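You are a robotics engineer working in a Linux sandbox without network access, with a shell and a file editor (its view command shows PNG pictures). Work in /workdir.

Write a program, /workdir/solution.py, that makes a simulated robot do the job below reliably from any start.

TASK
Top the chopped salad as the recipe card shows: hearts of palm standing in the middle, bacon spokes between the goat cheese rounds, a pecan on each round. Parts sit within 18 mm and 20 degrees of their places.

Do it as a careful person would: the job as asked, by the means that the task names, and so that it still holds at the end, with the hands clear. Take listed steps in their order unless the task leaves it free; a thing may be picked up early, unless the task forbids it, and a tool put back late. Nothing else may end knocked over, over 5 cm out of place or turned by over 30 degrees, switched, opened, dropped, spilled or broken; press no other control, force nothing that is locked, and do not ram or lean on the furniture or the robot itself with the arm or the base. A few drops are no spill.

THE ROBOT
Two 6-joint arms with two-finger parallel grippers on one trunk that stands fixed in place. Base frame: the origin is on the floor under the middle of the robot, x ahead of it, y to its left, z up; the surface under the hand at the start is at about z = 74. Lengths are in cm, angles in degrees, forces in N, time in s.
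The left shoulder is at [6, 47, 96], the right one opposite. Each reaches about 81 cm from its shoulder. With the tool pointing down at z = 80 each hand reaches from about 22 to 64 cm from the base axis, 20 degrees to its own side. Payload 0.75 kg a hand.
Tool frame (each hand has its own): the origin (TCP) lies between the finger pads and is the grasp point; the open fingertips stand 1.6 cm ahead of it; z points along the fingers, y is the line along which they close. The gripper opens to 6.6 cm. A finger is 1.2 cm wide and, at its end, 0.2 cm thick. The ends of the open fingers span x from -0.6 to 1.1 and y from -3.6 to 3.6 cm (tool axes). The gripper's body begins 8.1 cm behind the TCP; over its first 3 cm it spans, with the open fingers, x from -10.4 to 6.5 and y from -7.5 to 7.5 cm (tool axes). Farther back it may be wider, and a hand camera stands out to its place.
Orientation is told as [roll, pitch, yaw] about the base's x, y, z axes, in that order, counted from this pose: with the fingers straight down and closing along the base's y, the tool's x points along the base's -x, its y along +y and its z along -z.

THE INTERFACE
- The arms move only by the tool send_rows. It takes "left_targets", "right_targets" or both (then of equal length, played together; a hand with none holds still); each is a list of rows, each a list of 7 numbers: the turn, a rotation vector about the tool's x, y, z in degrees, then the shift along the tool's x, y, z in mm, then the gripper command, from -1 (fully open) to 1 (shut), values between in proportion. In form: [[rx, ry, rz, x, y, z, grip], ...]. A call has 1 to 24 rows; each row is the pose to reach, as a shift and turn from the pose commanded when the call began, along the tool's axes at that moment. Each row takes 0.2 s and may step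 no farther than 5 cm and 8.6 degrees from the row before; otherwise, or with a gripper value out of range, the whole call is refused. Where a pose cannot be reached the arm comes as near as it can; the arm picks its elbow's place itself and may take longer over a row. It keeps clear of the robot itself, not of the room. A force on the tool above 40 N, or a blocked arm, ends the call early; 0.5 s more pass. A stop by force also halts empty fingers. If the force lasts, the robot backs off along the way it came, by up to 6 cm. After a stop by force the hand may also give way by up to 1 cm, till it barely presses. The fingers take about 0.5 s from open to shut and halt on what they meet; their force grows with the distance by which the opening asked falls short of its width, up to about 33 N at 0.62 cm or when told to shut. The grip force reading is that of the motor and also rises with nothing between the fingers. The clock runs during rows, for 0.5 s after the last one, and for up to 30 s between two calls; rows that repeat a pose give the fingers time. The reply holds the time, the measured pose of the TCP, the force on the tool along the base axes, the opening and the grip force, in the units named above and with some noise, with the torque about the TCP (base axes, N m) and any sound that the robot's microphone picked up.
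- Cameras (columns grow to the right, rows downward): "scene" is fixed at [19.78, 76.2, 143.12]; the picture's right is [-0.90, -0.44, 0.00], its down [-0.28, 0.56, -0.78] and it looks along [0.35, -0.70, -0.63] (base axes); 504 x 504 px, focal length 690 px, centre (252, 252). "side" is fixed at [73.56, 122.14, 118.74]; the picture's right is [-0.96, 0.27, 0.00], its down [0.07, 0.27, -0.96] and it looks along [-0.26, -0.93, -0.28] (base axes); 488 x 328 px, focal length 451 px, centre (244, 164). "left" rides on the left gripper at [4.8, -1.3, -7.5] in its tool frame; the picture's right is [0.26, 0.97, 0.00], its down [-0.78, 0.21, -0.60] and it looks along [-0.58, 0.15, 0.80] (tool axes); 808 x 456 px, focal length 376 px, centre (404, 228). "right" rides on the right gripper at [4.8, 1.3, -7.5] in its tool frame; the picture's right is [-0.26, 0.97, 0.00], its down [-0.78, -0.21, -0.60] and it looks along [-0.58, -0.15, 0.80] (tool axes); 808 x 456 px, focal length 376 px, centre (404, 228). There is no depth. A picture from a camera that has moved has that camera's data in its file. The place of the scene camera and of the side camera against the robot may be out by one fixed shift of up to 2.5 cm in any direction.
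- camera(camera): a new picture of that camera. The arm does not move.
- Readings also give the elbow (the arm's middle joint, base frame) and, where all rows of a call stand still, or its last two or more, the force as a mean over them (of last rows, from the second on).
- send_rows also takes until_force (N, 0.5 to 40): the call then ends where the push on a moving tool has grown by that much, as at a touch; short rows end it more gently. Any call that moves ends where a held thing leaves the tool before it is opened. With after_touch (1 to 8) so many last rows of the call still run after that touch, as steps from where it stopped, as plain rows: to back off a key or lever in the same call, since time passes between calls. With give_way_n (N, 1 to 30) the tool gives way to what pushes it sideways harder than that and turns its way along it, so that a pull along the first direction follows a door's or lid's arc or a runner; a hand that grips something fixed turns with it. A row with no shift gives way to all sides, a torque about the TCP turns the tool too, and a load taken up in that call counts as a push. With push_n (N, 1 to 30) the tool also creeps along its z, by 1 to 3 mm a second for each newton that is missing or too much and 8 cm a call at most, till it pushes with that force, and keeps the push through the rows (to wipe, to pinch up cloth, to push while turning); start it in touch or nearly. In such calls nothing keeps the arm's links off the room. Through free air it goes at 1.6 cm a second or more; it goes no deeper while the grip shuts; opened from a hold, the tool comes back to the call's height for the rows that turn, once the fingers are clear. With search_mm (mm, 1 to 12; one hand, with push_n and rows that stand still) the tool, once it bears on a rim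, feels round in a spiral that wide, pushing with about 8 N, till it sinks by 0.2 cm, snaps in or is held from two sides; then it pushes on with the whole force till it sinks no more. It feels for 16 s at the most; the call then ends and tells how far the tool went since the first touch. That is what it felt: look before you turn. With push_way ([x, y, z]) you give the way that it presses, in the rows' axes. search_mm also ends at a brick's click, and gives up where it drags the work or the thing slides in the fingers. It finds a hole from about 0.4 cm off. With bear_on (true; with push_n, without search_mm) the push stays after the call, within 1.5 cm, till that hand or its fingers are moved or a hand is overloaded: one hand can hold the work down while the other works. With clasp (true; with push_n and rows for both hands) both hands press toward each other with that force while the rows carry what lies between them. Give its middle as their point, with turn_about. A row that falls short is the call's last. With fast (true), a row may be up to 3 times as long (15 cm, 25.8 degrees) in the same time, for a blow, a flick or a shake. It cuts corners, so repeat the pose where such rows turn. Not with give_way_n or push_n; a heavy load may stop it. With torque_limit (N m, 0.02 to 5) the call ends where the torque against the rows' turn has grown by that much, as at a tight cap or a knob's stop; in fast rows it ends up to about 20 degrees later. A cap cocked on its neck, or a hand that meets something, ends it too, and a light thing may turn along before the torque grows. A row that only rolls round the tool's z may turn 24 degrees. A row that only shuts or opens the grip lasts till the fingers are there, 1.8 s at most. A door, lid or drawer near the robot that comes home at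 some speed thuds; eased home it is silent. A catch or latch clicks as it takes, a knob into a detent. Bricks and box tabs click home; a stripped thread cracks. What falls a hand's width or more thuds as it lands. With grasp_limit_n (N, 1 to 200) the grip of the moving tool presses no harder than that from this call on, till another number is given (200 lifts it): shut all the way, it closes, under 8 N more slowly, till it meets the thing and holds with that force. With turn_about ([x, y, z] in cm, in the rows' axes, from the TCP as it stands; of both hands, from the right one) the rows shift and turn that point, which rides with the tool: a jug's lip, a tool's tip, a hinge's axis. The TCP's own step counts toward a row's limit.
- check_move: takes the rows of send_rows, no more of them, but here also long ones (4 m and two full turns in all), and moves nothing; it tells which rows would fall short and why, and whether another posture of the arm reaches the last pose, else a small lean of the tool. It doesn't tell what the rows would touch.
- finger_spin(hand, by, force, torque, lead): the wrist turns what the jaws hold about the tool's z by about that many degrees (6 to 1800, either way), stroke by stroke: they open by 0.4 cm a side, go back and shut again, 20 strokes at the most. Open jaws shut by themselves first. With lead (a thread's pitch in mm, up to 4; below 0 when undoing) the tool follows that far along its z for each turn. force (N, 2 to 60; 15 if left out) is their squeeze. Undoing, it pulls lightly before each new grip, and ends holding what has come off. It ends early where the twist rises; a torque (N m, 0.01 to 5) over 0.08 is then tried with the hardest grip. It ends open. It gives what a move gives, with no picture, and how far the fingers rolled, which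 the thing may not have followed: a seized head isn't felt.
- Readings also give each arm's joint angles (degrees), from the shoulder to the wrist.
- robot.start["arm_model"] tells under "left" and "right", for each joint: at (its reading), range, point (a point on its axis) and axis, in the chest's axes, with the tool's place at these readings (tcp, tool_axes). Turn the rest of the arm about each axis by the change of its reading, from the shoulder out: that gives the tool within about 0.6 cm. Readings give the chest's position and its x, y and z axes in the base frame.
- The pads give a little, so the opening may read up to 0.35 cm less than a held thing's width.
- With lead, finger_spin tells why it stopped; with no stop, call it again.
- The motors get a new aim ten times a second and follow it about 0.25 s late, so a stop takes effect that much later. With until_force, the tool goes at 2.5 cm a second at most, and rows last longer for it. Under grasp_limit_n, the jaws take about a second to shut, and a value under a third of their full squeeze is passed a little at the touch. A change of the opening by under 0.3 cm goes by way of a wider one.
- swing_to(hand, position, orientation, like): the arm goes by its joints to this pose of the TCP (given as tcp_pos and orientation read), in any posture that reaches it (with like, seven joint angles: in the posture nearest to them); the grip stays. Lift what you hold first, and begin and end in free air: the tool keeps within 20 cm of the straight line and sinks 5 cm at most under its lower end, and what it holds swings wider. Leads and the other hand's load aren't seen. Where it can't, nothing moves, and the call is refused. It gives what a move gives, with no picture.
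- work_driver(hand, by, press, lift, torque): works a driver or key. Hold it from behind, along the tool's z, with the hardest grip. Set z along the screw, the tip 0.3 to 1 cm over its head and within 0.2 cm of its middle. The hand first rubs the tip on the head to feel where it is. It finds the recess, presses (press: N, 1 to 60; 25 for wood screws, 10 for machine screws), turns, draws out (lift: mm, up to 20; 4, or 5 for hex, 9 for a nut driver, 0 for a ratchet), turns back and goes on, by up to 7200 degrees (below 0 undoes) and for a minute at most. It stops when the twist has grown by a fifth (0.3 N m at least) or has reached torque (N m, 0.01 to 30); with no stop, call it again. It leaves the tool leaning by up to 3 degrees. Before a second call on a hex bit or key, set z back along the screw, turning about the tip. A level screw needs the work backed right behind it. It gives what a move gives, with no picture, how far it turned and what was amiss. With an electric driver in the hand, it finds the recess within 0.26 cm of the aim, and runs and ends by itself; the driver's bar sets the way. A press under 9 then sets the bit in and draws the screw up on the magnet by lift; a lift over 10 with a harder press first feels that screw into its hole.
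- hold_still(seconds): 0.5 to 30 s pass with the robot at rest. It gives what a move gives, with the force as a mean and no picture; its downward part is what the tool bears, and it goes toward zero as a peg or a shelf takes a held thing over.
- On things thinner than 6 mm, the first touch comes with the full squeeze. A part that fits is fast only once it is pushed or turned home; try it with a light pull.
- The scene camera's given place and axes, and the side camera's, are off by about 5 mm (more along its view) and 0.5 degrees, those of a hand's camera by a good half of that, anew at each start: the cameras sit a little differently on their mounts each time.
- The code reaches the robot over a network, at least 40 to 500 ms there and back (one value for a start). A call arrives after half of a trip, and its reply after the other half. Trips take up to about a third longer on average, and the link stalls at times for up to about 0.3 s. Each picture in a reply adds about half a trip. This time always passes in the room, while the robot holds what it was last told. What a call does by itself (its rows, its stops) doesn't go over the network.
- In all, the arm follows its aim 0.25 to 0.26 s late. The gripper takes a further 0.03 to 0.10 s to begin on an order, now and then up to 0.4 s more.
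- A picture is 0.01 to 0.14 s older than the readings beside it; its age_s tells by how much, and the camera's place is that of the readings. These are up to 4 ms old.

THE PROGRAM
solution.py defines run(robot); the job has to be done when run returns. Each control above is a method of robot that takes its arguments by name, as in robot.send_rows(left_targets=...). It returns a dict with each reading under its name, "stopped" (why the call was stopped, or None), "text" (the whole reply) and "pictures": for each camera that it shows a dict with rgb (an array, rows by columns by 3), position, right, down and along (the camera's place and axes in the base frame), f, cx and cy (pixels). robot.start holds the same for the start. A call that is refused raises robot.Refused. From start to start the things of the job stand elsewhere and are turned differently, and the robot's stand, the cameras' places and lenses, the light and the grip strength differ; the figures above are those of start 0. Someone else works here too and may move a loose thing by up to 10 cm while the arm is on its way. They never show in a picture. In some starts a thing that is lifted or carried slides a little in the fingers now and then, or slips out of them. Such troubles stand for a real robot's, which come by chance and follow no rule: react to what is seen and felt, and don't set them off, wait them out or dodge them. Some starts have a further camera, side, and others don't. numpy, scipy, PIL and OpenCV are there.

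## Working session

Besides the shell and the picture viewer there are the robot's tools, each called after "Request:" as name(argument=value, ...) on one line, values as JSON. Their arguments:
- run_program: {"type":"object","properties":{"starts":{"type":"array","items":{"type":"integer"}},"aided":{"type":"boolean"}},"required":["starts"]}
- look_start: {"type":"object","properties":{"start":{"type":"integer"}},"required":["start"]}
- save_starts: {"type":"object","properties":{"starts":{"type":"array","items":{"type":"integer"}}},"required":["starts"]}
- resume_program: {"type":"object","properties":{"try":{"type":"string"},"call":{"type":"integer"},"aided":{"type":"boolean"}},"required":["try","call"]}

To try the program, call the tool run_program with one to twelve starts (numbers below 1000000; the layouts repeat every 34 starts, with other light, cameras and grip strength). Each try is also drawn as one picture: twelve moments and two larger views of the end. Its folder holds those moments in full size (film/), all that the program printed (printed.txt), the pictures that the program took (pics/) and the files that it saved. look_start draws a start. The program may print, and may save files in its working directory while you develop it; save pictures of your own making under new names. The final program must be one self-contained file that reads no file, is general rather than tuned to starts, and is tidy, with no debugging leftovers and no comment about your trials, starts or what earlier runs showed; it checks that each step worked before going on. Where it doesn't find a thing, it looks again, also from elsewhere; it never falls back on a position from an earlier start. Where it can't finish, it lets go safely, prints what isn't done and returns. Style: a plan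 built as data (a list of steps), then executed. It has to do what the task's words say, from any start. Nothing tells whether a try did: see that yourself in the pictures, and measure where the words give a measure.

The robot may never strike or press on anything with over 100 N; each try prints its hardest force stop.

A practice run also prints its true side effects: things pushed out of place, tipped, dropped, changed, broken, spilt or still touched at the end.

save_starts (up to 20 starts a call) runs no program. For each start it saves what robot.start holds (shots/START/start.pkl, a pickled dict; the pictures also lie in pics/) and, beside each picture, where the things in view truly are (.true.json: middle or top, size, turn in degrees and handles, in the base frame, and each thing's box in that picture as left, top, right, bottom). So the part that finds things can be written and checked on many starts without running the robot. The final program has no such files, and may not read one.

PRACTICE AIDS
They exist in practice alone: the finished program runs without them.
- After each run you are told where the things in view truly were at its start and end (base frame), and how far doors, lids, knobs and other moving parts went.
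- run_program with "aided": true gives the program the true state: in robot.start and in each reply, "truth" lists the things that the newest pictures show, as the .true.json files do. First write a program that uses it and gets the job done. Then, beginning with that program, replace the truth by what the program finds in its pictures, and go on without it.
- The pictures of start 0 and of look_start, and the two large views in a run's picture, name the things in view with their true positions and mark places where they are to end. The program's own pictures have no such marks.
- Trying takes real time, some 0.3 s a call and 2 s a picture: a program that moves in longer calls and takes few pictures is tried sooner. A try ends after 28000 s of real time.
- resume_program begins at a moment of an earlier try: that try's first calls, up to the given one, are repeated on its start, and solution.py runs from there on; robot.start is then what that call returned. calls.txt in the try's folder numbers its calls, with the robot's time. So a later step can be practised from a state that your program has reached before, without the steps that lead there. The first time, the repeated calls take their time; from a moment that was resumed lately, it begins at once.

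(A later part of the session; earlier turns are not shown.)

```bash
cd /workdir && cat src/30_find.py
```

```text
# ---------------------------------------------------------------- finding things

BOARD_HALF = np.array([11.5, 8.5, 0.5])
BOARD_TOP, RIM_FOOT, RIM_TOP, SALAD_TOP = 75.0, 75.2, 76.2, 76.8
PLATE_RADIUS, SALAD_RADIUS, BLUE_RADIUS = 13.5, 10.1, 13.0
WORK_AREA = ((49.5, 0), (29.5, 59))        # middle and half size of the table's free part

# The diced tomato as the card shows it, in the plate's frame: it tells how the plate is turned.
TOMATOES = np.array([[6.2, -6.3], [5.4, -2.6], [4.4, 1.9], [3.7, -1.9], [2.2, 2.4], [1.7, -2.0], [0, 8.8], [0.1, 3.4],
                     [-1.9, 2.9], [-2.3, 3.3], [-1.0, -8.4], [-4.1, 7.9], [-5.4, 7.9], [-5.5, 5.7], [-5.0, 4.3],
                     [-4.4, 1.4], [-6.2, 2.1], [-7.8, 2.8]])


def ramp(value, zero, one):
    return np.clip((value - zero) / (one - zero), 0, 1)


def is_brown(colour):
    return ramp(colour[..., 2], 0.12, 0.26)


def is_cream(colour):
    lime = colour[..., 1] - colour[..., 2]
    return ramp(lime, 0.02, 0.07) * ramp(lime, 0.32, 0.22) * ramp(colour[..., 2], 0.14, 0.07)


def is_white(colour):
    lime = colour[..., 1] - colour[..., 2]
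    return ramp(abs(lime), 0.17, 0.09) * ramp(colour[..., 2], 0.14, 0.07) * ramp(colour[..., 0], -1.0, -0.6)


def is_pale(colour):
    lime = colour[..., 1] - colour[..., 2]
    return ramp(abs(lime - 0.07), 0.27, 0.17) * ramp(colour[..., 2], 0.3, 0.2) * ramp(colour[..., 0], -1.4, -1.0)


def is_blue(colour):
    return ramp(colour[..., 1], -0.18, -0.32)


def contrast(first, second):
    return np.tanh(np.sqrt((first - second) ** 2 @ np.array([8, 50, 50], np.float32)))


@dataclass(eq=False)
class Kind:
    """A kind of part.  Its outline is that of a prism over a superellipse."""
    name: str
    size: tuple
    colour: object          # how much a colour looks like it
    squareness: float       # the superellipse's exponent
    thickness: float        # the prism's height
    sharpness: float        # how closely the prism follows the real outline
    doubt: float            # the outline match below which it isn't there

    def __post_init__(self):
        self.half, self.round = np.divide(self.size, 2), self.size[0] == self.size[1]
        circle = heading(np.linspace(0, 360, 721))
        curve = circle * self.half / norm(circle, self.squareness, axis=1, keepdims=True)
        arc = np.r_[0, np.cumsum(norm(np.diff(curve, axis=0), axis=1))]
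        count = 4 * round(arc[-1] / 1.7)
        rim = curve[np.searchsorted(arc, np.linspace(0, arc[-1], 2 * count, endpoint=False))]
        along = unit(np.roll(rim[::2], -1, axis=0) - rim[::2])
        outward, up, spacing = np.cross(along, UP), np.tile(UP, (count, 1)), arc[-1] / count
        levels = int(0.8 * self.thickness / spacing)
        edges = [(rim[1::2] + up * z * self.thickness / 2, along, outward, up * z, np.full(count, spacing)) for z in (1, -1)]
        edges += [(rim[::2] + up * self.thickness * ((i + 0.5) / levels - 0.5), up, outward, np.roll(outward, 1, axis=0),
                   np.full(count, self.thickness / levels)) for i in range(levels)]
        self.edge, self.tangent, self.face, self.other_face, self.length = map(np.concatenate, zip(*edges))
        self.crease = self.round & (self.other_face[:, 2] != 0)
        self.hull = np.concatenate([rim[::2] + UP * self.half[2], rim[::2] - UP * self.half[2]])

    def depth(self, axes):
        """How far the lowest point lies below the centre."""
        return (axes[..., 2, :] @ self.hull.T).max(axis=-1)

    def evidence(self, inside, outside):
        """How well two colours fit the inside and the outside of this kind's outline."""
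        own, foreign, step = self.colour(inside), 1 - self.colour(outside), contrast(inside, outside)
        if self.colour is is_brown:
            return own * foreign * (0.6 + 0.4 * step)
        return 0.3 * own * foreign + 0.7 * step * is_pale(inside) * (0.7 + 0.3 * own)

    def match(self, centres, axes, views, margin=0.0):
        """For each pose, the share of its outline that the views confirm."""
        confirmed, seen, whole = np.zeros((3, len(centres)))
        for view in views:
            eye = apply(axes.transpose(0, 2, 1), view.place - centres)
            front, other_front = (eye @ face.T > (self.edge * face).sum(axis=1) for face in (self.face, self.other_face))
            pose, edge = np.nonzero((front != other_front) | (front & self.crease))
            normal = np.cross(self.tangent[edge], unit(eye[pose] - self.edge[edge]))
            weight = norm(normal, axis=1) * self.length[edge] * 20 / norm(eye[pose], axis=1)
            normal = unit(normal) * np.sign((normal * (self.face + self.other_face)[edge]).sum(axis=1, keepdims=True))
            points = centres[pose] + apply(axes[pose], self.edge[edge])
            step = apply(axes[pose], normal) * max(margin, self.sharpness)
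            colours, clear = view.colours(np.array([points - step, points + step]))
            shown = weight * clear.all(axis=0) * (1 - 0.75 * view.glare(colours).min(axis=0))
            confirmed += np.bincount(pose, shown * self.evidence(*colours), len(centres))
            seen += np.bincount(pose, shown, len(centres))
            whole += np.bincount(pose, weight, len(centres))
        hidden = 0.1 * (whole - seen)
        return (confirmed + self.doubt * hidden) / (np.maximum(seen, 0.45 * whole / max(len(views), 1)) + hidden + 1e-6)


PALM = Kind("heart of palm", (2.4, 2.4, 2.6), is_cream, squareness=2, thickness=2.6, sharpness=0.14, doubt=0.42)
CHEESE = Kind("goat cheese round", (3.8, 3.8, 1.6), is_white, squareness=2, thickness=1.6, sharpness=0.15, doubt=0.42)
BACON = Kind("bacon strip", (6.2, 2.1, 1.0), is_brown, squareness=12, thickness=0.2, sharpness=0.25, doubt=0.58)
PECAN = Kind("pecan", (3.6, 2.1, 0.9), is_brown, squareness=2.6, thickness=0.4, sharpness=0.15, doubt=0.62)
KINDS = (PALM, CHEESE, BACON, PECAN)
EACH = 3                    # parts of each kind
PLACE_TOLERANCE, TURN_TOLERANCE = 1.8, 20.0


@dataclass(eq=False)
class Part:
    """A part's pose: x along it, z up; a bacon strip has its fat edge at +y."""
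    kind: Kind
    centre: np.ndarray
    axes: np.ndarray
    quality: float = 0.0
    studied: bool = False   # whether it was looked at closely from three sides

    @property
    def tilt(self):
        return float(angle_between(self.axes[:, 2], UP))

    @property
    def merit(self):
        return (self.quality - self.kind.doubt) * self.kind.half[0]

    @property
    def hull(self):
        return self.centre + self.kind.hull @ self.axes.T

    @property
    def clear(self):
        return self.quality > self.kind.doubt + 0.12

    def becomes(self, other):
        self.centre, self.axes, self.quality, self.studied = other.centre, other.axes, other.quality, other.studied

    def covers(self, point):
        return (abs((point - self.centre) @ self.axes) < self.kind.half + [0.5, 0.5, 0.3]).all()

    def rests_on(self, other):
        return self.centre[2] > other.centre[2] + 0.8 and other.covers(np.r_[self.centre[:2], other.centre[2]])

    def sits_at(self, place, share):
        """Whether it is at a place, to within this share of the tolerances."""
        askew = wrap(bearing(self.axes[:, 0]) - bearing(place.axes[:, 0]), 360 if self.kind is BACON else 180)
        turned = max(self.tilt - 3, 0 if self.kind.round else abs(askew))
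        return norm(self.centre - place.centre) < share * PLACE_TOLERANCE and turned < share * TURN_TOLERANCE

    def overlaps(self, other):
        stacked = {self.kind, other.kind} == {CHEESE, PECAN}
        return not stacked and (self.covers(other.centre) or other.covers(self.centre))


def optimise(score, spread, rounds, count=96):
    """Cross-entropy search around zero.  score takes the trials and how coarsely to judge them."""
    rng, mean, spread = np.random.default_rng(0), np.zeros(len(spread)), np.array(spread, float)
    for _ in range(rounds):
        trials = mean + rng.normal(size=(count, len(mean))) * spread
        best = trials[np.argsort(-score(trials, min(1.2 * spread[:2].mean(), 0.45)))[:count // 8]]
        mean, spread = best.mean(axis=0), 0.65 * best.std(axis=0) + 0.35 * spread
    return mean


def refine(part, views, spread, rounds, ground=None, frame=np.eye(3)):
    """Shift and turn a part along and about frame's axes till its outline fits best.

    It keeps to the ground, given as a low and a high relief, or else near to where it was thought to be.
    """
    def posed(changes):
        return part.centre + changes[..., :3] @ frame.T, turn(changes[..., 3:] @ frame.T) @ part.axes

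    def score(changes, margin):
        centres, axes = posed(changes)
        if ground is None:
            penalty = 0.01 * norm(changes / np.maximum(spread, 1e-6), axis=1)
        else:
            hulls = centres[:, None] + part.kind.hull @ axes.swapaxes(1, 2)
            over_low, over_high = ((hulls[..., 2] - relief.at(hulls)).min(axis=1) for relief in ground)
            penalty = 0.1 * np.clip(np.maximum(-over_low, over_high) - 0.25, 0, 1.5)
        return part.kind.match(centres, axes, views, margin) - penalty

    change = optimise(score, spread, rounds)
    return Part(part.kind, *posed(change), score(change[None], 0.0)[0], part.studied)


def propped(part, ground):
    """Whether a part's lowest point is on the ground, and something higher holds it aslant."""
    heights, (low, high) = part.hull[:, 2], (relief.at(part.hull) for relief in ground)
    floor = low[np.argmin(heights)]
    return heights.min() < floor + 0.7 and ((high > floor + 0.3) & (abs(heights - high) < 0.5)).any()


def fit_part(kind, centre, views, relief):
    """The pose near centre that the views confirm best: level if possible, else leaning or on its side."""
    ground = relief.widened(-0.4), relief.widened(0.4)

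    def best(parts):
        return max(parts, key=lambda part: part.quality)

    def settled(stances):
        coarse = best(refine(Part(kind, centre, axes), views, [0.7, 0.7, 0.5, 0, 0, 18], 4, ground) for axes in stances)
        return refine(coarse, views, [0.25, 0.25, 0.25, 0, 0, 8], 6, ground)

    spins = turn(UP * np.array([[0], [45], [90], [135]]))
    part = settled(spins[:1] if kind.round else spins)
    if kind is PALM or part.quality < kind.doubt + 0.15:
        toppled = settled(spins @ turn([90, 0, 0]))
        if toppled.quality > part.quality + (0 if kind is PALM else 0.1):
            part = toppled
    if len(views) > 1 and part.quality > 0.7 * kind.doubt:
        tilts = turn(heading(np.arange(0, 360, 90.0) + bearing(part.axes[:, 0])) * 28)
        leaning = best(refine(Part(kind, part.centre, tilt @ part.axes), views, [0.25] * 3 + [10, 10, 6], 3, ground) for tilt in tilts)
        leaning = refine(leaning, views, [0.15] * 3 + [8, 8, 4], 7, ground)
        needed = 0.02 if kind is not PALM and propped(leaning, ground) else 0.15
        if leaning.quality > part.quality + needed and angle_between(leaning.axes[:, 2], part.axes[:, 2]) > 9:
            part = leaning
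    if part.axes[2, 2] < 0:
        part.axes = part.axes * [1, -1, -1]
    if kind is not PALM and part.tilt > 45:
        part.quality -= 0.12
    if kind is BACON and fat_side(part, views) < 0:
        part.axes = part.axes * [-1, -1, 1]
    return part


def fat_side(part, views):
    """Positive if a bacon strip is paler along its +y edge."""
    lines = part.centre + flat_grid((0, 0), (2.4, 0.8), 0.2, 0.0)[:, [0, 1, -2, -1]] @ part.axes.T
    total = 0.0
    for view in views:
        colours, clear = view.colours(lines)
        paleness = (colours @ [0.3, 1, -1]) * (is_brown(colours) > 0.3)
        total += (paleness @ [-1, -1, 1, 1])[clear.all(axis=1)].sum() / norm(view.place - part.centre)
    return total


def showing(views, point, count=5):
    """The nearest views that show a point."""
    return sorted((view for view in views if view.colours(point)[1] and view.depth(point) < 48),
                  key=lambda view: norm(view.place - point))[:count]


def likely_spots(kind, views, grid):
    """Points of a grid of centres where the views show a blob of this kind, the best first.

    The pale round parts differ so little from the marble that their blobs are ranked by outline.
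    """
    def blob(view, centres):
        around = heading(np.arange(0, 360, 45.0))[:, :2] @ view.axes[:, :2].T
        inner, _ = view.colours(centres[:, None] + around * 0.5 * kind.half[1])
        outer, clear = view.colours(centres[:, None] + around * (kind.half[1] + 0.9))
        return (kind.evidence(inner, outer) * clear).sum(axis=1) / (clear.sum(axis=1) + 0.5)

    def outline(view, centres):
        return kind.match(centres, np.tile(np.eye(3), (len(centres), 1, 1)), [view], 0.3)

    def mean(measure, where):
        total, weights = np.zeros((2, *grid.shape[:2]))
        for view in views:
            weight = ramp(norm(grid - view.place, axis=-1), 48, 15) * view.colours(grid)[1] * where
            if weight.any():
                total[weight > 0] += measure(view, grid[weight > 0]) * weight[weight > 0]
            weights += weight
        return total / (weights + 0.15)

    score = blur(mean(blob, True), 1.0)
    if kind.round:
        score = blur(mean(outline, score > 0.16), 0.6)
    peaks = (score >= cv2.dilate(score, np.ones((7, 7)))) & (score > 0.2)
    return grid[peaks][np.argsort(-score[peaks])]


def overhead(views, grid, layer):
    """The mean of layer(colours) over the views that show each point of a level grid."""
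    total, weights = 0.0, 0.0
    for view in views:
        colours, clear = view.colours(grid)
        weight = ~dilate(~clear, 5) * ramp(norm(grid - view.place, axis=-1), 62, 25)
        total, weights = total + layer(colours) * weight, weights + weight
    return total / (weights + 0.05)


def best_spot(image, kernel):
    response = cv2.filter2D(image.astype(np.float32), -1, np.float32(kernel / kernel.sum()), borderType=cv2.BORDER_CONSTANT)
    spot = np.unravel_index(np.argmax(response), response.shape)
    return response[spot], spot


def find_plate(views):
    """The middle of the salad's top and the plate's axes, or None."""
    middle, half = WORK_AREA
    for spacing in (0.5, 0.1):
        grid = flat_grid(middle, half, spacing, RIM_TOP)
        radius = norm(flat_grid((0, 0), 14.5, spacing, 0.0), axis=-1)
        share, spot = best_spot(overhead(views, grid, is_blue), np.exp(-((radius - BLUE_RADIUS) / 0.45) ** 2))
        middle, half = grid[spot][:2], 15.5
    red = blur(overhead(views, flat_grid(middle, 11, 0.1, SALAD_TOP), is_brown), 1.5)
    specks = blur(np.maximum(red - cv2.morphologyEx(red, cv2.MORPH_OPEN, np.ones((11, 11))), 0), 2.5)
    yaws = np.arange(0, 360, 1.0)
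    spots = (turn(UP * yaws[:, None])[:, :2, :2] @ TOMATOES.T).transpose(0, 2, 1)
    fit = np.sqrt(sample(specks, spots[..., ::-1] / 0.1 + 110)).mean(axis=1)
    yaw = yaws[np.argmax(fit)]
    if share < 0.2 or fit.max() < 1.15 * fit[abs(wrap(yaws - yaw)) > 15].max():
        return None
    return np.r_[middle, SALAD_TOP], turn(UP * yaw)


def find_boards(views):
    """The corners of the two prep boards, one on each side, from their edges."""
    def steepness(colours):
        return sum(contrast(np.roll(colours, 1, axis), np.roll(colours, -1, axis)) for axis in (0, 1))

    grid = flat_grid(*WORK_AREA, 0.25, BOARD_TOP - 0.1)
    edges = np.minimum(overhead(views, grid, steepness), 0.7)
    edges, window, boards = edges - blur(edges, 3), flat_grid((0, 0), 14.5, 0.25, 0.0), []
    for side in (1, -1):
        fits = []
        for yaw in np.arange(0, 180, 2.0):
            outline = (abs(window @ turn(UP * yaw)) - BOARD_HALF)[..., :2].max(axis=-1)
            fits.append((*best_spot(edges * (grid[..., 1] * side > -2), np.exp(-(outline / 0.3) ** 2)), yaw))
        _, spot, yaw = max(fits)
        boards.append(grid[spot] * [1, 1, 0] + UP * (BOARD_TOP - BOARD_HALF[2])
                      + np.array(list(product((-1, 1), repeat=3))) * BOARD_HALF @ turn(UP * yaw).T)
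    return boards


class Relief:
    """A height map of the table, the plate and the bodies that lie about."""
    SPACING, MIDDLE, HALF = 0.2, (50, 0), (45, 75)
    GRID = flat_grid(MIDDLE, HALF, SPACING, 0.0)

    def __init__(self, plate, hulls):
        self.heights = np.full(self.GRID.shape[:2], TABLE, np.float32)
        for hull in sorted(hulls, key=lambda hull: hull[:, 2].max()):
            outline = cv2.convexHull(np.round(self.pixels(hull) * 16).astype(np.int32))
            cv2.fillConvexPoly(self.heights, outline, float(hull[:, 2].max()), shift=4)
        radius = np.hypot(self.GRID[..., 0] - plate[0], self.GRID[..., 1] - plate[1])
        dish = np.interp(radius, [SALAD_RADIUS, PLATE_RADIUS], [RIM_FOOT, RIM_TOP], left=SALAD_TOP, right=TABLE)
        self.heights = np.maximum(self.heights, dish.astype(np.float32))

    def pixels(self, points):
        return (points[..., :2] - self.MIDDLE + self.HALF)[..., ::-1] / self.SPACING

    def widened(self, margin):
        size, wider = 2 * round(abs(margin) / self.SPACING) + 1, copy(self)
        disc = cv2.getStructuringElement(cv2.MORPH_ELLIPSE, (size, size))
        wider.heights = (cv2.dilate if margin > 0 else cv2.erode)(self.heights, disc)
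        return wider

    def at(self, points):
        column, row = np.moveaxis(np.round(self.pixels(points)).astype(int), -1, 0)
        return self.heights[row.clip(0, self.heights.shape[0] - 1), column.clip(0, self.heights.shape[1] - 1)]


class Scene:
    """What the pictures have shown of the plate, the boards and the parts."""

    def __init__(self, middle, axes):
        self.middle, self.axes, self.boards, self.parts = middle, axes, [], []

    def of(self, kind):
        return [part for part in self.parts if part.kind is kind]

    def lacks(self, kind):
        return len(self.of(kind)) < EACH

    def has_room(self, new):
        return self.lacks(new.kind) and not any(new.overlaps(part) for part in self.parts)

    def on_plate(self, part):
        return norm((part.centre - self.middle)[:2]) < PLATE_RADIUS

    def perched(self, part):
        return any(map(part.rests_on, self.parts))

    def relief(self, *without):
        return Relief(self.middle, self.boards + [part.hull for part in self.parts if part not in without])

    def lies_plainly(self, part):
        """Whether a part lies level on the table or a board, with no edge under or right beside it."""
        level = abs(wrap(part.tilt, 90)) < 9 and np.ptp(self.relief(part).widened(0.4).at(part.hull)) < 0.3
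        return level and not self.on_plate(part)

    def plate_has_moved(self, views):
        rim = heading(np.arange(0, 360, 3.0))[:, None] * (BLUE_RADIUS + np.array([[-0.4], [0], [0.4]]))
        blue = []
        for view in views:
            colours, clear = view.colours(self.middle + rim + UP * (RIM_TOP - SALAD_TOP))
            lit = clear & ((colours[..., 0] > -1.1) | (is_blue(colours) > 0.5))
            blue += list(is_blue(colours).max(axis=1)[lit.all(axis=1)])
        return len(blue) > 15 and np.mean(blue) < 0.4

    def unblocked(self, views, centre, *without):
        """The views, less what is covered in them by the salad and the parts that stand higher than centre."""
        hulls = [part.hull for part in self.parts if part not in without and norm(part.centre - centre) < 9]
        if SALAD_RADIUS < norm((centre - self.middle)[:2]) < PLATE_RADIUS:
            hulls.append(self.middle + heading(np.arange(0, 360, 10.0)) * (SALAD_RADIUS + 0.2))
        return [view.hiding([hull for hull in hulls if hull[:, 2].max() > centre[2] + 0.3]) for view in views]

    def fit(self, kind, centre, views, *without):
        """The part of this kind near centre; its merit tells whether it is there at all."""
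        above = [part for part in self.parts if part.centre[2] > centre[2] + 0.9]
        return fit_part(kind, centre, self.unblocked(showing(views, centre), centre, *without), self.relief(*without, *above))

    def candidates(self, kinds, views, fits=(), area=WORK_AREA, tries=7):
        """The given fits and new ones to what the views show besides the known parts, the best first."""
        grid, fits, kept = flat_grid(*area, 0.4, 0.0), list(fits), []
        grid[..., 2] = np.maximum(self.relief().at(grid), TABLE + 0.3)

        def explained(kind, spot):
            return any(part.kind.colour is kind.colour and part.covers(np.r_[spot[:2], part.centre[2]])
                       for part in self.parts + [fit for fit in fits if fit.quality > 0.85])

        for kind in kinds:
            spots = (spot for spot in likely_spots(kind, views, grid + UP * kind.half[2])
                     if (abs(spot[:2] - WORK_AREA[0]) < WORK_AREA[1]).all() and showing(views, spot) and not explained(kind, spot))
            for spot in islice(spots, tries):
                fits.append(self.fit(kind, spot, views))
        for fit in sorted(fits, key=lambda part: -part.merit):
            if not any(fit.overlaps(part) for part in kept):
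                kept.append(fit)
        return kept
```

```bash
cd /workdir && cat src/40_plan.py
```

```text
# ---------------------------------------------------------------- planning picks and places

PLINTH, PLINTH_TOP = 19.0, 85.0                     # the robot's stand ends at this x and z
CARD_FOOT, CARD_SLOPE = 70.0, 0.4                   # the recipe card leans back from beyond this x
HAND_OVER = np.array([33.0, 0.0, 0.0])              # both hands reach here with ease
HOP = 2.5                                           # the cost of setting a part down on its way
HOVER = np.array([2.0, 0.0, -6.5])                  # from this near a part, in tool axes, the camera has the last look at it
FLIP = turn([0, 180, 0])

# Points on a finger (y counts outward from its pad) and on the gripper's body, from the fingertips.
FINGER_POINTS = np.array([[x, y, -back] for back in (0, 0.6, 1.3, 2.2, 3.4, 5, 7)
                          for x in (-0.55 - 0.16 * back, 0.5 + 0.3 * back) for y in (0, 0.2 + 0.36 * back)])
BODY_POINTS = np.array([[-2.3 + 8.5 * x, 7.5 * y, -9.2] for x, y in product(np.linspace(-1, 1, 8), repeat=2) if 1 in (abs(x), abs(y))]
                       + [[-11.5, 0, -13], [-10.5, 2.5, -16], [-10.5, -2.5, -16]])


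@dataclass
class Holds:
    """Ways to hold a part: the fingertips' place and the tool's axes in its frame, and its width there."""
    tips: np.ndarray
    axes: np.ndarray
    widths: np.ndarray

    def __getitem__(self, index):
        return Holds(self.tips[[index]], self.axes[[index]], self.widths[[index]])


@dataclass
class Poses:
    """For each hold, the best pose of the hand, its opening and what it costs."""
    costs: np.ndarray
    tips: np.ndarray
    axes: np.ndarray
    openings: np.ndarray


def holds_of(kind, perched):
    """A pecan may also be held by its ends, but not on a round, which the fingers would take along."""
    yaws = {BACON: (0, 180), PECAN: (0,) if perched else (0, 90)}.get(kind, (0,))
    pitches = np.arange(-90, 90, 7.5) if kind is PALM else np.arange(-45, 46, 7.5)
    yaw, pitch = np.array(list(product(yaws, pitches))).T
    axes = tool_axes(yaw, pitch)
    if kind is PALM:
        tips = 0.7 * axes[:, :, 2]
    else:       # the fingertips' lower corner lies under the part's middle, just clear of the floor
        tips = axes[:, :, 2] * [0.55, 0.55, 0] - UP * (kind.half[2] - 0.15 - 0.5 * abs(np.sin(np.radians(pitch))))[:, None]
    return Holds(tips, axes, np.where(yaw == 90, kind.size[0], kind.size[1]))


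def symmetries(kind):
    if kind.round:
        spins = turn(UP * np.arange(0, 360, 15.0)[:, None])
        return np.concatenate([spins, spins @ FLIP]) if kind is PALM else spins
    return turn(UP * np.array([[0], [180]] if kind is PECAN else [[0]]))


def liberties(kind, picking):
    """Turns (roll, pitch, yaw) by which the hand may miss a hold, the gaps beside the part, and their costs."""
    def steps(size, count):
        return size * np.arange(-count, count + 1)

    if picking:     # the closing fingers turn a long part into line with them
        turns = np.array(list(product(steps(8, 2), [0], steps(11, {BACON: 4, PECAN: 2}.get(kind, 0)))))
        costs = ((turns / [9, 1, 18 if kind is BACON else 13]) ** 2).sum(axis=1)
    else:           # a part that is let go of aslant settles on its base
        turns = np.array(list(product(steps(7, 5), steps(7, 3), steps(5, 0 if kind.round else 1))))
        turns = turns[norm(turns / [36 if kind is BACON else 26, 26, 26], axis=1) < 1]
        costs = ((turns / ([10, 10, 1] if kind is PALM else [15, 15, 7])) ** 2).sum(axis=1)
    return np.tile(turns, (2, 1)), np.repeat([0.9, 0.45], len(turns)), np.r_[costs, costs + 1.2]


def hand_poses(arm, part, holds, relief, picking):
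    """The best hand pose for each hold, to pick a part up or to let go of it where it is to lie."""
    kind, count = part.kind, len(holds.widths)
    turns, gaps, costs = liberties(kind, picking)
    level = turn(UP * (bearing(holds.axes[:, :, 1]) - 90)[:, None])
    misses = turn(turns @ level.transpose(0, 2, 1))
    alike = part.axes @ symmetries(kind)
    frames = (alike[None, :, None] @ misses[:, None]).reshape(count, -1, 3, 3)
    axes = frames @ holds.axes[:, None]
    tips = part.centre + apply(frames, holds.tips[:, None])
    askew = np.radians(abs(turns[:, 2])) * picking
    openings = np.tile(holds.widths[:, None] / np.cos(askew) + 1.6 * np.tan(askew) + 2 * gaps, len(alike))
    endwise = holds.widths[:, None] > kind.size[1] + 0.5        # held by its ends, a part does not come into line
    costs = np.tile(costs + endwise * (0.6 + 20 * askew), len(alike)) + 3 * np.maximum(openings - FULL_OPENING, 0)

    lean, slack = angle_between(axes[..., 2], -UP), np.full(axes.shape[:2], -1.0)
    slack[lean < 56] = arm.slack(tips[lean < 56], axes[lean < 56])
    costs = costs + 0.5 * (lean / 40) ** 2 + 0.7 * ramp(slack, 2.5, 0) + ramp(slack, 1, 0) + 0.02 * unlikeness(axes, arm.aimed[1])
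    for tip, failed in arm.setbacks:
        costs += 1.5 * np.exp(-(norm(tips - tip, axis=2) / 4) ** 2 - unlikeness(axes, failed) / 0.15)
    costs = np.where(slack > 0, costs, np.inf)
    rows, short = np.arange(count)[:, None], np.argsort(costs, axis=1)[:, :150]
    costs, tips, axes, frames, openings = (values[rows, short] for values in (costs, tips, axes, frames, openings.clip(0, FULL_OPENING)))

    finger = FINGER_POINTS + openings[..., None, None] * [0, 0.5, 0]
    closed = FINGER_POINTS[:4] + np.broadcast_to(holds.widths[:, None], costs.shape)[..., None, None] * [0, 0.5, 0]
    body = np.broadcast_to(BODY_POINTS, (*costs.shape, *BODY_POINTS.shape))
    points = np.concatenate([finger, finger * [1, -1, 1], closed, closed * [1, -1, 1], body], axis=2)
    points = tips[..., None, :] + points @ axes.swapaxes(2, 3)
    rise, safe_rise = (np.maximum((ground.at(points) + 0.12 - points[..., 2]).max(axis=2), 0) for ground in relief)
    if picking:
        limit, daring = 0.55 * kind.half[2] + 0.2, 2.5
    else:
        limit, daring, hull = 1.3, 1.0, part.centre + kind.hull[::2] @ frames.swapaxes(2, 3)
        rise = np.maximum(rise, (relief[0].at(hull) + 0.1 - hull[..., 2]).max(axis=2))
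    toward_card = (points[..., 0] - CARD_SLOPE * (points[..., 2] - TABLE)).max(axis=2) - CARD_FOOT
    fits = (rise < daring * limit) & (toward_card < max(part.centre[0] + 3.5 - CARD_FOOT, 2.5))
    for swept in [points, points + apply(axes, HOVER)[..., None, :]][:1 + picking]:
        fits &= (swept[..., 0] > PLINTH - 6 * (swept[..., 2] > PLINTH_TOP)).all(axis=2)
    costs = np.where(fits, costs + 2.5 * (rise / limit) ** 2 + np.clip(safe_rise - rise, 0, 1.5) + 0.2 * np.maximum(toward_card, 0), np.inf)
    best = rows[:, 0], np.argmin(costs, axis=1)
    return Poses(costs[best], tips[best] + UP * np.minimum(rise[best], limit)[:, None], axes[best], openings[best])


def clearances(scene, *without):
    """The relief with the least margin that the hand needs, and with a comfortable one."""
    relief = scene.relief(*without)
    return relief.widened(0.2), relief.widened(0.8)


def resting_spots(scene, part):
    """Free level places for setting a part down: near the hand-over point and near to each arm."""
    relief, grid = scene.relief(part), flat_grid((42, 0), (17, 38), 1.0, 0.0).reshape(-1, 3)
    around = relief.at(grid[:, None] + np.concatenate([heading(np.arange(0, 360, 20.0)) * r for r in (0, 1.5, 3, 4.6)]))
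    free, spots = np.ptp(around, axis=1) < 0.05, []
    free &= around[:, 0] < BOARD_TOP + 0.05
    for wish in HAND_OVER + [[0, 0, 0], [0, 9, 0], [0, -9, 0], [7, 26, 0], [7, -26, 0]]:
        if free.any():
            nearest = np.argmin(np.where(free, norm(grid - wish, axis=1), np.inf))
            spots.append(grid[nearest] + UP * around[nearest, 0])
            free &= norm(grid - grid[nearest], axis=1) > 5
    return spots


def stances(kind, lying_too):
    """The ways in which a part can be set down."""
    if not kind.round:
        return [turn(UP * yaw) for yaw in range(0, 360 if kind is BACON else 180, 30)]
    return [np.eye(3)] + [turn(UP * yaw) @ turn([90, 0, 0]) for yaw in range(0, 180, 45) if lying_too and kind is PALM]


@dataclass
class Carry:
    """One pick and place."""
    cost: float
    arm: Arm
    part: Part
    hold: Holds
    goal: Part
    grasp: tuple = None     # the hand's pose at the pick, once that is settled


def plan_carry(arms, scene, parts, goal):
    """The first carry of the cheapest way to bring one of the parts to the goal, or None."""
    kind, holds = goal.kind, holds_of(goal.kind, any(map(scene.perched, parts)))
    reliefs = {part: clearances(scene, part) for part in parts}

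    def costs(part, relief, picking):
        return np.array([hand_poses(arm, part, holds, relief, picking).costs for arm in arms])

    def carry(part, target, table, extra):
        arm, hold = np.unravel_index(np.argmin(table), table.shape)
        return Carry(table.min() + extra + 0.01 * norm(part.centre - target.centre), arms[arm], part, holds[hold], target)

    picks = {part: costs(part, reliefs[part], True) for part in parts}
    places = {part: costs(goal, reliefs[part], False) for part in parts}
    options = [carry(part, goal, picks[part] + places[part], 0) for part in parts]
    if min(option.cost for option in options) > HOP + 0.5:
        part = min(parts, key=lambda part: picks[part].min() + min(places[part].min(), 9))
        for spot, axes in product(resting_spots(scene, part), stances(kind, part.tilt > 45)):
            rest = Part(kind, spot + UP * kind.depth(axes), axes)
            onward = (costs(rest, reliefs[part], True) + places[part]).min()
            if rest.tilt > 45:
                onward = min(onward, 3 * HOP + 0.1 * norm((spot - HAND_OVER)[:2]))
            promising = picks[part].min() + onward + HOP < min(option.cost for option in options)
            if promising and (norm(rest.centre - part.centre) > 1 or norm(rest.axes - part.axes) > 0.3):
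                options.append(carry(part, rest, picks[part] + costs(rest, reliefs[part], False), onward + HOP))
    best = min(options, key=lambda option: option.cost)
    return best if np.isfinite(best.cost) else None
```

```bash
cd /workdir && cat src/50_job.py
```

```text
# ---------------------------------------------------------------- the job

@dataclass
class Step:
    """A ring of parts on the salad, each pointing outward; angles count in the plate's frame."""
    kind: Kind
    radius: float
    angles: tuple
    base: Kind = None


PLAN = [Step(PALM, 2.1, (0, 120, 240)),
        Step(BACON, 6.7, (60, 180, 300)),
        Step(CHEESE, 6.7, (0, 120, 240)),
        Step(PECAN, 6.7, (0, 120, 240), base=CHEESE)]

STRICT, LENIENT = 0.78, 0.92                # shares of the tolerances beyond which a part is set right
TRAVEL_HEIGHT = 84.5
OVERLOOK = np.array([7.0, 0.0, -13.0])      # from this near a point, in tool axes, the camera sees all around it
MOVES_PER_STEP, SURVEYS = 24, 6


class Cook:
    def __init__(self, robot):
        self.arms = [Arm(robot, side) for side in ("left", "right")]
        self.scene, self.surveys, self.calibrated, self.share = None, 0, False, STRICT

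    # -- getting about

    def travel(self, arm, pose):
        """Go to a pose with the other arm out of the way, and with open fingers unless they hold a part."""
        for other in self.arms:
            if other is not arm and norm(other.aimed[0] - mirrored(other, REST)[0]) > 5:
                self.park(other)
        return self.go(arm, pose)

    def park(self, arm):
        if not self.go(arm, mirrored(arm, REST)):
            raise Trouble(f"the {arm.side} arm does not get out of the way")

    @staticmethod
    def go(arm, pose):
        """Go to a pose over the tops of all things.  Returns whether the hand got there."""
        for height in (TRAVEL_HEIGHT, TRAVEL_HEIGHT + 4):
            raised = [(np.r_[tip[:2], max(tip[2], height)], axes) for tip, axes in (arm.aimed, pose)]
            if arm.move(*raised, pose, opening=0.0 if arm.load else FULL_OPENING):
                return True
        return False

    # -- looking

    def look_around(self, point, arm=None, sides=3):
        """Views of a point from up to three sides, the handiest first."""
        arm = arm or min(self.arms, key=lambda arm: norm(point - arm.shoulder) + 0.1 * norm(point - arm.aimed[0]))
        outward, views = point - arm.shoulder, []
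        yaws = bearing(outward) + np.array([-115, 0, 115])
        for yaw in (yaws if arm.coordinates(*arm.aimed)[5] < yaws[1] else yaws[::-1])[:sides]:
            leans = [leaning_axes(unit(outward[:2]) * lean, yaw) for lean in range(0, 46, 3)]
            poses = [(np.clip(point + axes @ OVERLOOK, [26, -60, TRAVEL_HEIGHT], [68, 60, 110]), axes) for axes in leans]
            self.travel(arm, max(poses, key=lambda pose: min(arm.slack(*pose), 3)))
            views.append(arm.look())
        return views

    def study(self, part, views):
        seen = self.scene.fit(part.kind, part.centre, views)
        seen.studied = True
        return seen

    def adopt(self, candidates, looks):
        """Take candidates into the scene, the best first: clear ones, and unclear ones that a close look bears out."""
        while candidates := sorted(filter(self.scene.has_room, candidates), key=lambda part: part.merit):
            part = candidates.pop()
            if part.clear or part.studied and part.merit > 0:
                self.scene.parts.append(part)
            elif not part.studied and looks > 0:
                candidates.append(self.study(part, self.look_around(part.centre)))
                looks -= 1

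    def survey(self):
        """Look all over the table for what is missing.  Each further survey looks from other places."""
        views = []
        while self.surveys < SURVEYS:
            shift, spin = heading(self.surveys * 130.0) * min(self.surveys, 1) * 3 * [0.5, 1, 0], self.surveys % 2 * 15
            self.surveys += 1
            for arm, (tip, lean, yaw) in product(self.arms, SURVEY):
                self.travel(arm, mirrored(arm, (tip + shift, lean, yaw - spin)))
                views.append(arm.look())
            if not self.calibrated:
                self.calibrated = calibrate(self.arms, views) < 0.15
                for arm in self.arms:
                    balance(arm, views)
            if self.calibrated and (not self.scene or self.scene.plate_has_moved(views)):
                plate = find_plate(views)
                self.scene = plate and Scene(*plate)
            if self.scene and self.find_parts(views):
                return
            views = views[-2 * len(SURVEY):]
        raise Trouble("not everything was found")

    def find_parts(self, views):
        """Add the missing parts to the scene.  Returns whether all are known then."""
        scene, again = self.scene, self.surveys > 1
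        scene.boards = find_boards(views)
        if again:
            views = views + self.look_around(scene.middle)
        for group in ((PALM, CHEESE), (BACON, PECAN)):
            kinds = list(filter(scene.lacks, group))
            places = [place for step in PLAN if again and step.kind in kinds for place in self.open_places(step)]
            self.adopt(scene.candidates(kinds, views, [scene.fit(place.kind, place.centre, views) for place in places]), looks=5)
        return not any(map(scene.lacks, KINDS))

    def find_again(self, part):
        """Look for a part where it was thought to be, then around there, then all over the table."""
        scene, views = self.scene, self.look_around(part.centre)
        scene.parts.remove(part)
        seen = self.study(part, views)
        self.adopt([seen] if seen.clear else scene.candidates([part.kind], views, [seen], (part.centre[:2], 14), tries=4), looks=1)
        if scene.lacks(part.kind):
            self.survey()

    def confirm(self, part, view):
        """The part as this view shows it, if that agrees with what is known of it; else None."""
        seen = refine(part, self.scene.unblocked([view], part.centre, part), [0.4, 0.4, 0.1, 0, 0, 5], 8)
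        shift = seen.centre - part.centre
        unmoved = norm(shift) < 0.5 and (seen.clear or part.studied and seen.quality > 0.75 * part.kind.doubt)
        if not unmoved and (seen.merit < 0 or seen.quality < self.scene.fit(part.kind, part.centre, [view], part).quality - 0.08):
            return None
        # In a slanting view, part of the shift is more likely an error in the camera's height.
        ray, weights = unit(seen.centre - view.place), np.array([1, 1, 2.5])
        seen.centre[:2] -= ray[:2] * (ray @ (weights * shift)) / (ray @ (weights * ray))
        return seen

    def review(self):
        """Look the plate over from three sides and take note of how each part on it sits."""
        scene, views = self.scene, self.look_around(self.scene.middle)
        if scene.plate_has_moved(views):
            return self.survey()
        for part in list(filter(scene.on_plate, scene.parts)):
            seen = scene.fit(part.kind, part.centre, views, part)
            if seen.merit > 0:
                part.becomes(seen)
            elif part in self.scene.parts:
                self.find_again(part)

    # -- handling

    def pick(self, carry):
        """Take the part up.  Returns whether that worked."""
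        arm, part = carry.arm, carry.part
        relief = clearances(self.scene, part)
        grasp = hand_poses(arm, part, carry.hold, relief, True)
        hover = (part.centre + grasp.axes[0] @ HOVER, grasp.axes[0])
        seen = self.travel(arm, hover) and self.confirm(part, arm.look())
        if seen:
            part.becomes(seen)
            grasp = hand_poses(arm, part, carry.hold, relief, True)
        tip, axes = carry.grasp = grasp.tips[0], grasp.axes[0]
        if not seen or not np.isfinite(grasp.costs[0]):
            return False
        if unlikeness(axes, hover[1]) > 0.12 and not self.go(arm, (part.centre + axes @ HOVER, axes)):
            return False
        low = tip - UP * 0.3 * (part.kind.half[2] < 0.6 and not self.scene.perched(part))     # thin parts: right off the floor
        arm.ease_to(low, axes, axes[:, 2] * (part.hull[:, 2].max() + 0.9 - low[2]) / axes[2, 2], grasp.openings[0])
        if norm(tip - arm.pose[0]) < 0.4 + 0.4 * part.kind.half[2] and arm.take_hold() and -0.3 < arm.width - carry.hold.widths[0] < 0.5:
            return True
        self.withdraw(arm, max(grasp.openings[0], min(arm.load + 0.9, FULL_OPENING)))
        return False

    @staticmethod
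    def withdraw(arm, opening):
        arm.grip(opening)
        arm.rise(6)

    @staticmethod
    def hold_seen(kind, hold, view):
        """How the part really lies between the fingers.  The larger a shift, the plainer it has to be."""
        axes = view.tool @ hold.axes[0].T
        meant = Part(kind, view.tip - axes @ hold.tips[0], axes)
        part = refine(meant, [view], [0.5, 0.12, 0.4, 0, 0, 3], 8, frame=view.tool)
        gain = part.quality - kind.match(meant.centre[None], axes[None], [view])[0]
        if part.merit < 0 or gain < 0.15 * norm(part.centre - meant.centre) ** 2:
            return hold
        return Holds(((view.tip - part.centre) @ part.axes)[None], (part.axes.T @ view.tool)[None], np.array([view.width]))

    def place(self, carry):
        """Carry the held part to its goal and let go of it there.  Returns whether it is seen to sit there."""
        arm, part, goal, scene = carry.arm, carry.part, carry.goal, self.scene
        relief = clearances(scene, part)
        release = hand_poses(arm, goal, carry.hold, relief, False)
        arm.rise(4.5)
        self.go(arm, (np.r_[release.tips[0][:2], TRAVEL_HEIGHT], release.axes[0]))
        view = arm.look()
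        hold = self.hold_seen(part.kind, carry.hold, view)
        adjusted = hand_poses(arm, goal, hold, relief, False)
        release = adjusted if np.isfinite(adjusted.costs[0]) else release
        moved = scene.on_plate(goal) and scene.plate_has_moved([view]) and scene.plate_has_moved(self.look_around(scene.middle, arm, 2))
        if moved:
            goal, release = self.way_out(arm, part, hold, relief, moved)
        for _ in range(4):
            if np.isfinite(release.costs[0]) and self.set_down(arm, release):
                break
            arm.setbacks.append((release.tips[0], release.axes[0]))
            goal, release = self.way_out(arm, part, hold, relief, moved)
        else:
            raise Trouble(f"there is no way to set the {part.kind.name} down")
        part.becomes(goal)
        if moved:
            self.survey()
            return True
        seen = self.confirm(part, *self.look_around(part.centre, arm, 1))
        if seen and seen.sits_at(goal, self.share):
            part.becomes(seen)
            return True
        arm.setbacks.append((release.tips[0], release.axes[0]))
        return False

    def set_down(self, arm, release):
        """Lower the held part, and let go of it only if the hand gets there.  Returns whether it did."""
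        tip, axes = release.tips[0], release.axes[0]
        if norm((tip - arm.aimed[0])[:2]) > 2 or unlikeness(axes, arm.aimed[1]) > 0.07:
            if not self.go(arm, (np.r_[tip[:2], TRAVEL_HEIGHT], axes)):
                return False
        arm.ease_to(tip, axes, 2.5 * UP)
        if norm(tip - arm.pose[0]) > 1.2:
            arm.rise(4.5)
            return False
        self.withdraw(arm, release.openings[0])
        return True

    def way_out(self, arm, part, hold, relief, back):
        """Somewhere else to set down a held part that can't go to its goal."""
        spots = [part.centre - UP * part.kind.depth(part.axes)] if back else resting_spots(self.scene, part)
        rests = [Part(part.kind, spot + UP * part.kind.depth(axes), axes) for spot in spots for axes in stances(part.kind, True)]
        options = [(rest, hand_poses(arm, rest, hold, relief, False)) for rest in rests + [copy(part)]]
        return min(options, key=lambda option: option[1].costs[0])

    def bring(self, carry):
        """One pick and place.  Where any of it goes wrong, the part is looked for anew."""
        arm, part = carry.arm, carry.part
        try:
            if not self.pick(carry):
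                arm.setbacks.append(carry.grasp)
            elif self.place(carry):
                return
        except Slip:
            arm.setbacks.append(carry.grasp)
            under = arm.pose[0] * [1, 1, 0]
            part.centre = under + UP * (self.scene.relief(part).at(under) + part.kind.half[2])
        self.find_again(part)

    def let_go(self):
        """Set down whatever is still held and take both hands away."""
        for arm in self.arms:
            if arm.load:
                (tip, axes), arm.load = arm.aimed, 0.0
                arm.move((np.r_[tip[:2], TABLE], axes), step=0.5, until_force=2 * TOUCH)
                self.withdraw(arm, min(arm.width + 1.8, FULL_OPENING))
        for arm in self.arms:
            self.park(arm)

    # -- the recipe

    def places(self, step):
        """The step's places, those first that are hardest to reach."""
        scene, height = self.scene, step.kind.half[2] + (step.base.size[2] if step.base else 0)
        places = [Part(step.kind, scene.middle + scene.axes @ heading(angle) * step.radius + UP * height, scene.axes @ turn(UP * angle))
                  for angle in step.angles]
        return sorted(places, key=lambda place: -min(norm(place.centre - arm.shoulder) for arm in self.arms))

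    def open_places(self, step):
        return [place for place in self.places(step) if not any(part.sits_at(place, self.share) for part in self.scene.of(step.kind))]

    def errand(self, step):
        """The parts that may be moved next for a step, and the goals that one of them may go to."""
        scene, goals = self.scene, self.open_places(step)
        loose = [part for part in scene.of(step.kind) if not any(part.sits_at(place, self.share) for place in self.places(step))]
        for top, part in product(scene.parts, loose):
            if top.rests_on(part):
                return [top], [Part(top.kind, spot + UP * top.kind.half[2], np.eye(3)) for spot in resting_spots(scene, top)[:2]]
        for goal, base in product(goals, scene.of(step.base)):
            if goal.rests_on(base):
                goal.centre[:2] = (goal.centre[:2] + base.centre[:2]) / 2
        return loose, goals

    def serve(self, step):
        """Bring one loose part to an open place, or nearer to it."""
        scene, (loose, goals) = self.scene, self.errand(step)
        carry = next(filter(None, (plan_carry(self.arms, scene, loose, goal) for goal in goals)), None)
        unsure = [part for part in ([carry.part] if carry else loose) if not part.studied and not (carry and scene.lies_plainly(part))]
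        if unsure:
            self.find_again(unsure[0])
        elif carry:
            self.bring(carry)
        elif self.share == STRICT:      # what no hand can better may stay, if it is within the tolerances
            self.share = LENIENT
        else:
            scene.parts = [part for part in scene.parts if part not in loose]
            self.survey()

    def complete(self, steps):
        """Work till a look over the plate shows all of these steps done."""
        reviewed = False
        for _ in range(MOVES_PER_STEP):
            step = next((step for step in steps if self.open_places(step)), None)
            if step:
                self.serve(step)
            elif reviewed:
                return
            else:
                self.review()
            reviewed = not step
        raise Trouble("the parts would not stay in their places")


def run(robot):
    cook = Cook(robot)
    try:
        cook.survey()
        for done in range(len(PLAN)):
            cook.complete(PLAN[:done + 1])
        print("The salad is topped.")
    except (Trouble, robot.Refused) as trouble:
        missing = [(len(cook.open_places(step)) if cook.scene else EACH, step.kind.name) for step in PLAN]
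        print(f"Not finished: {trouble}. Not in place:", ", ".join(f"{count} x {name}" for count, name in missing if count))
    try:
        cook.let_go()
    except (Trouble, robot.Refused) as trouble:
        print(f"The hands are not clear: {trouble}.")
```

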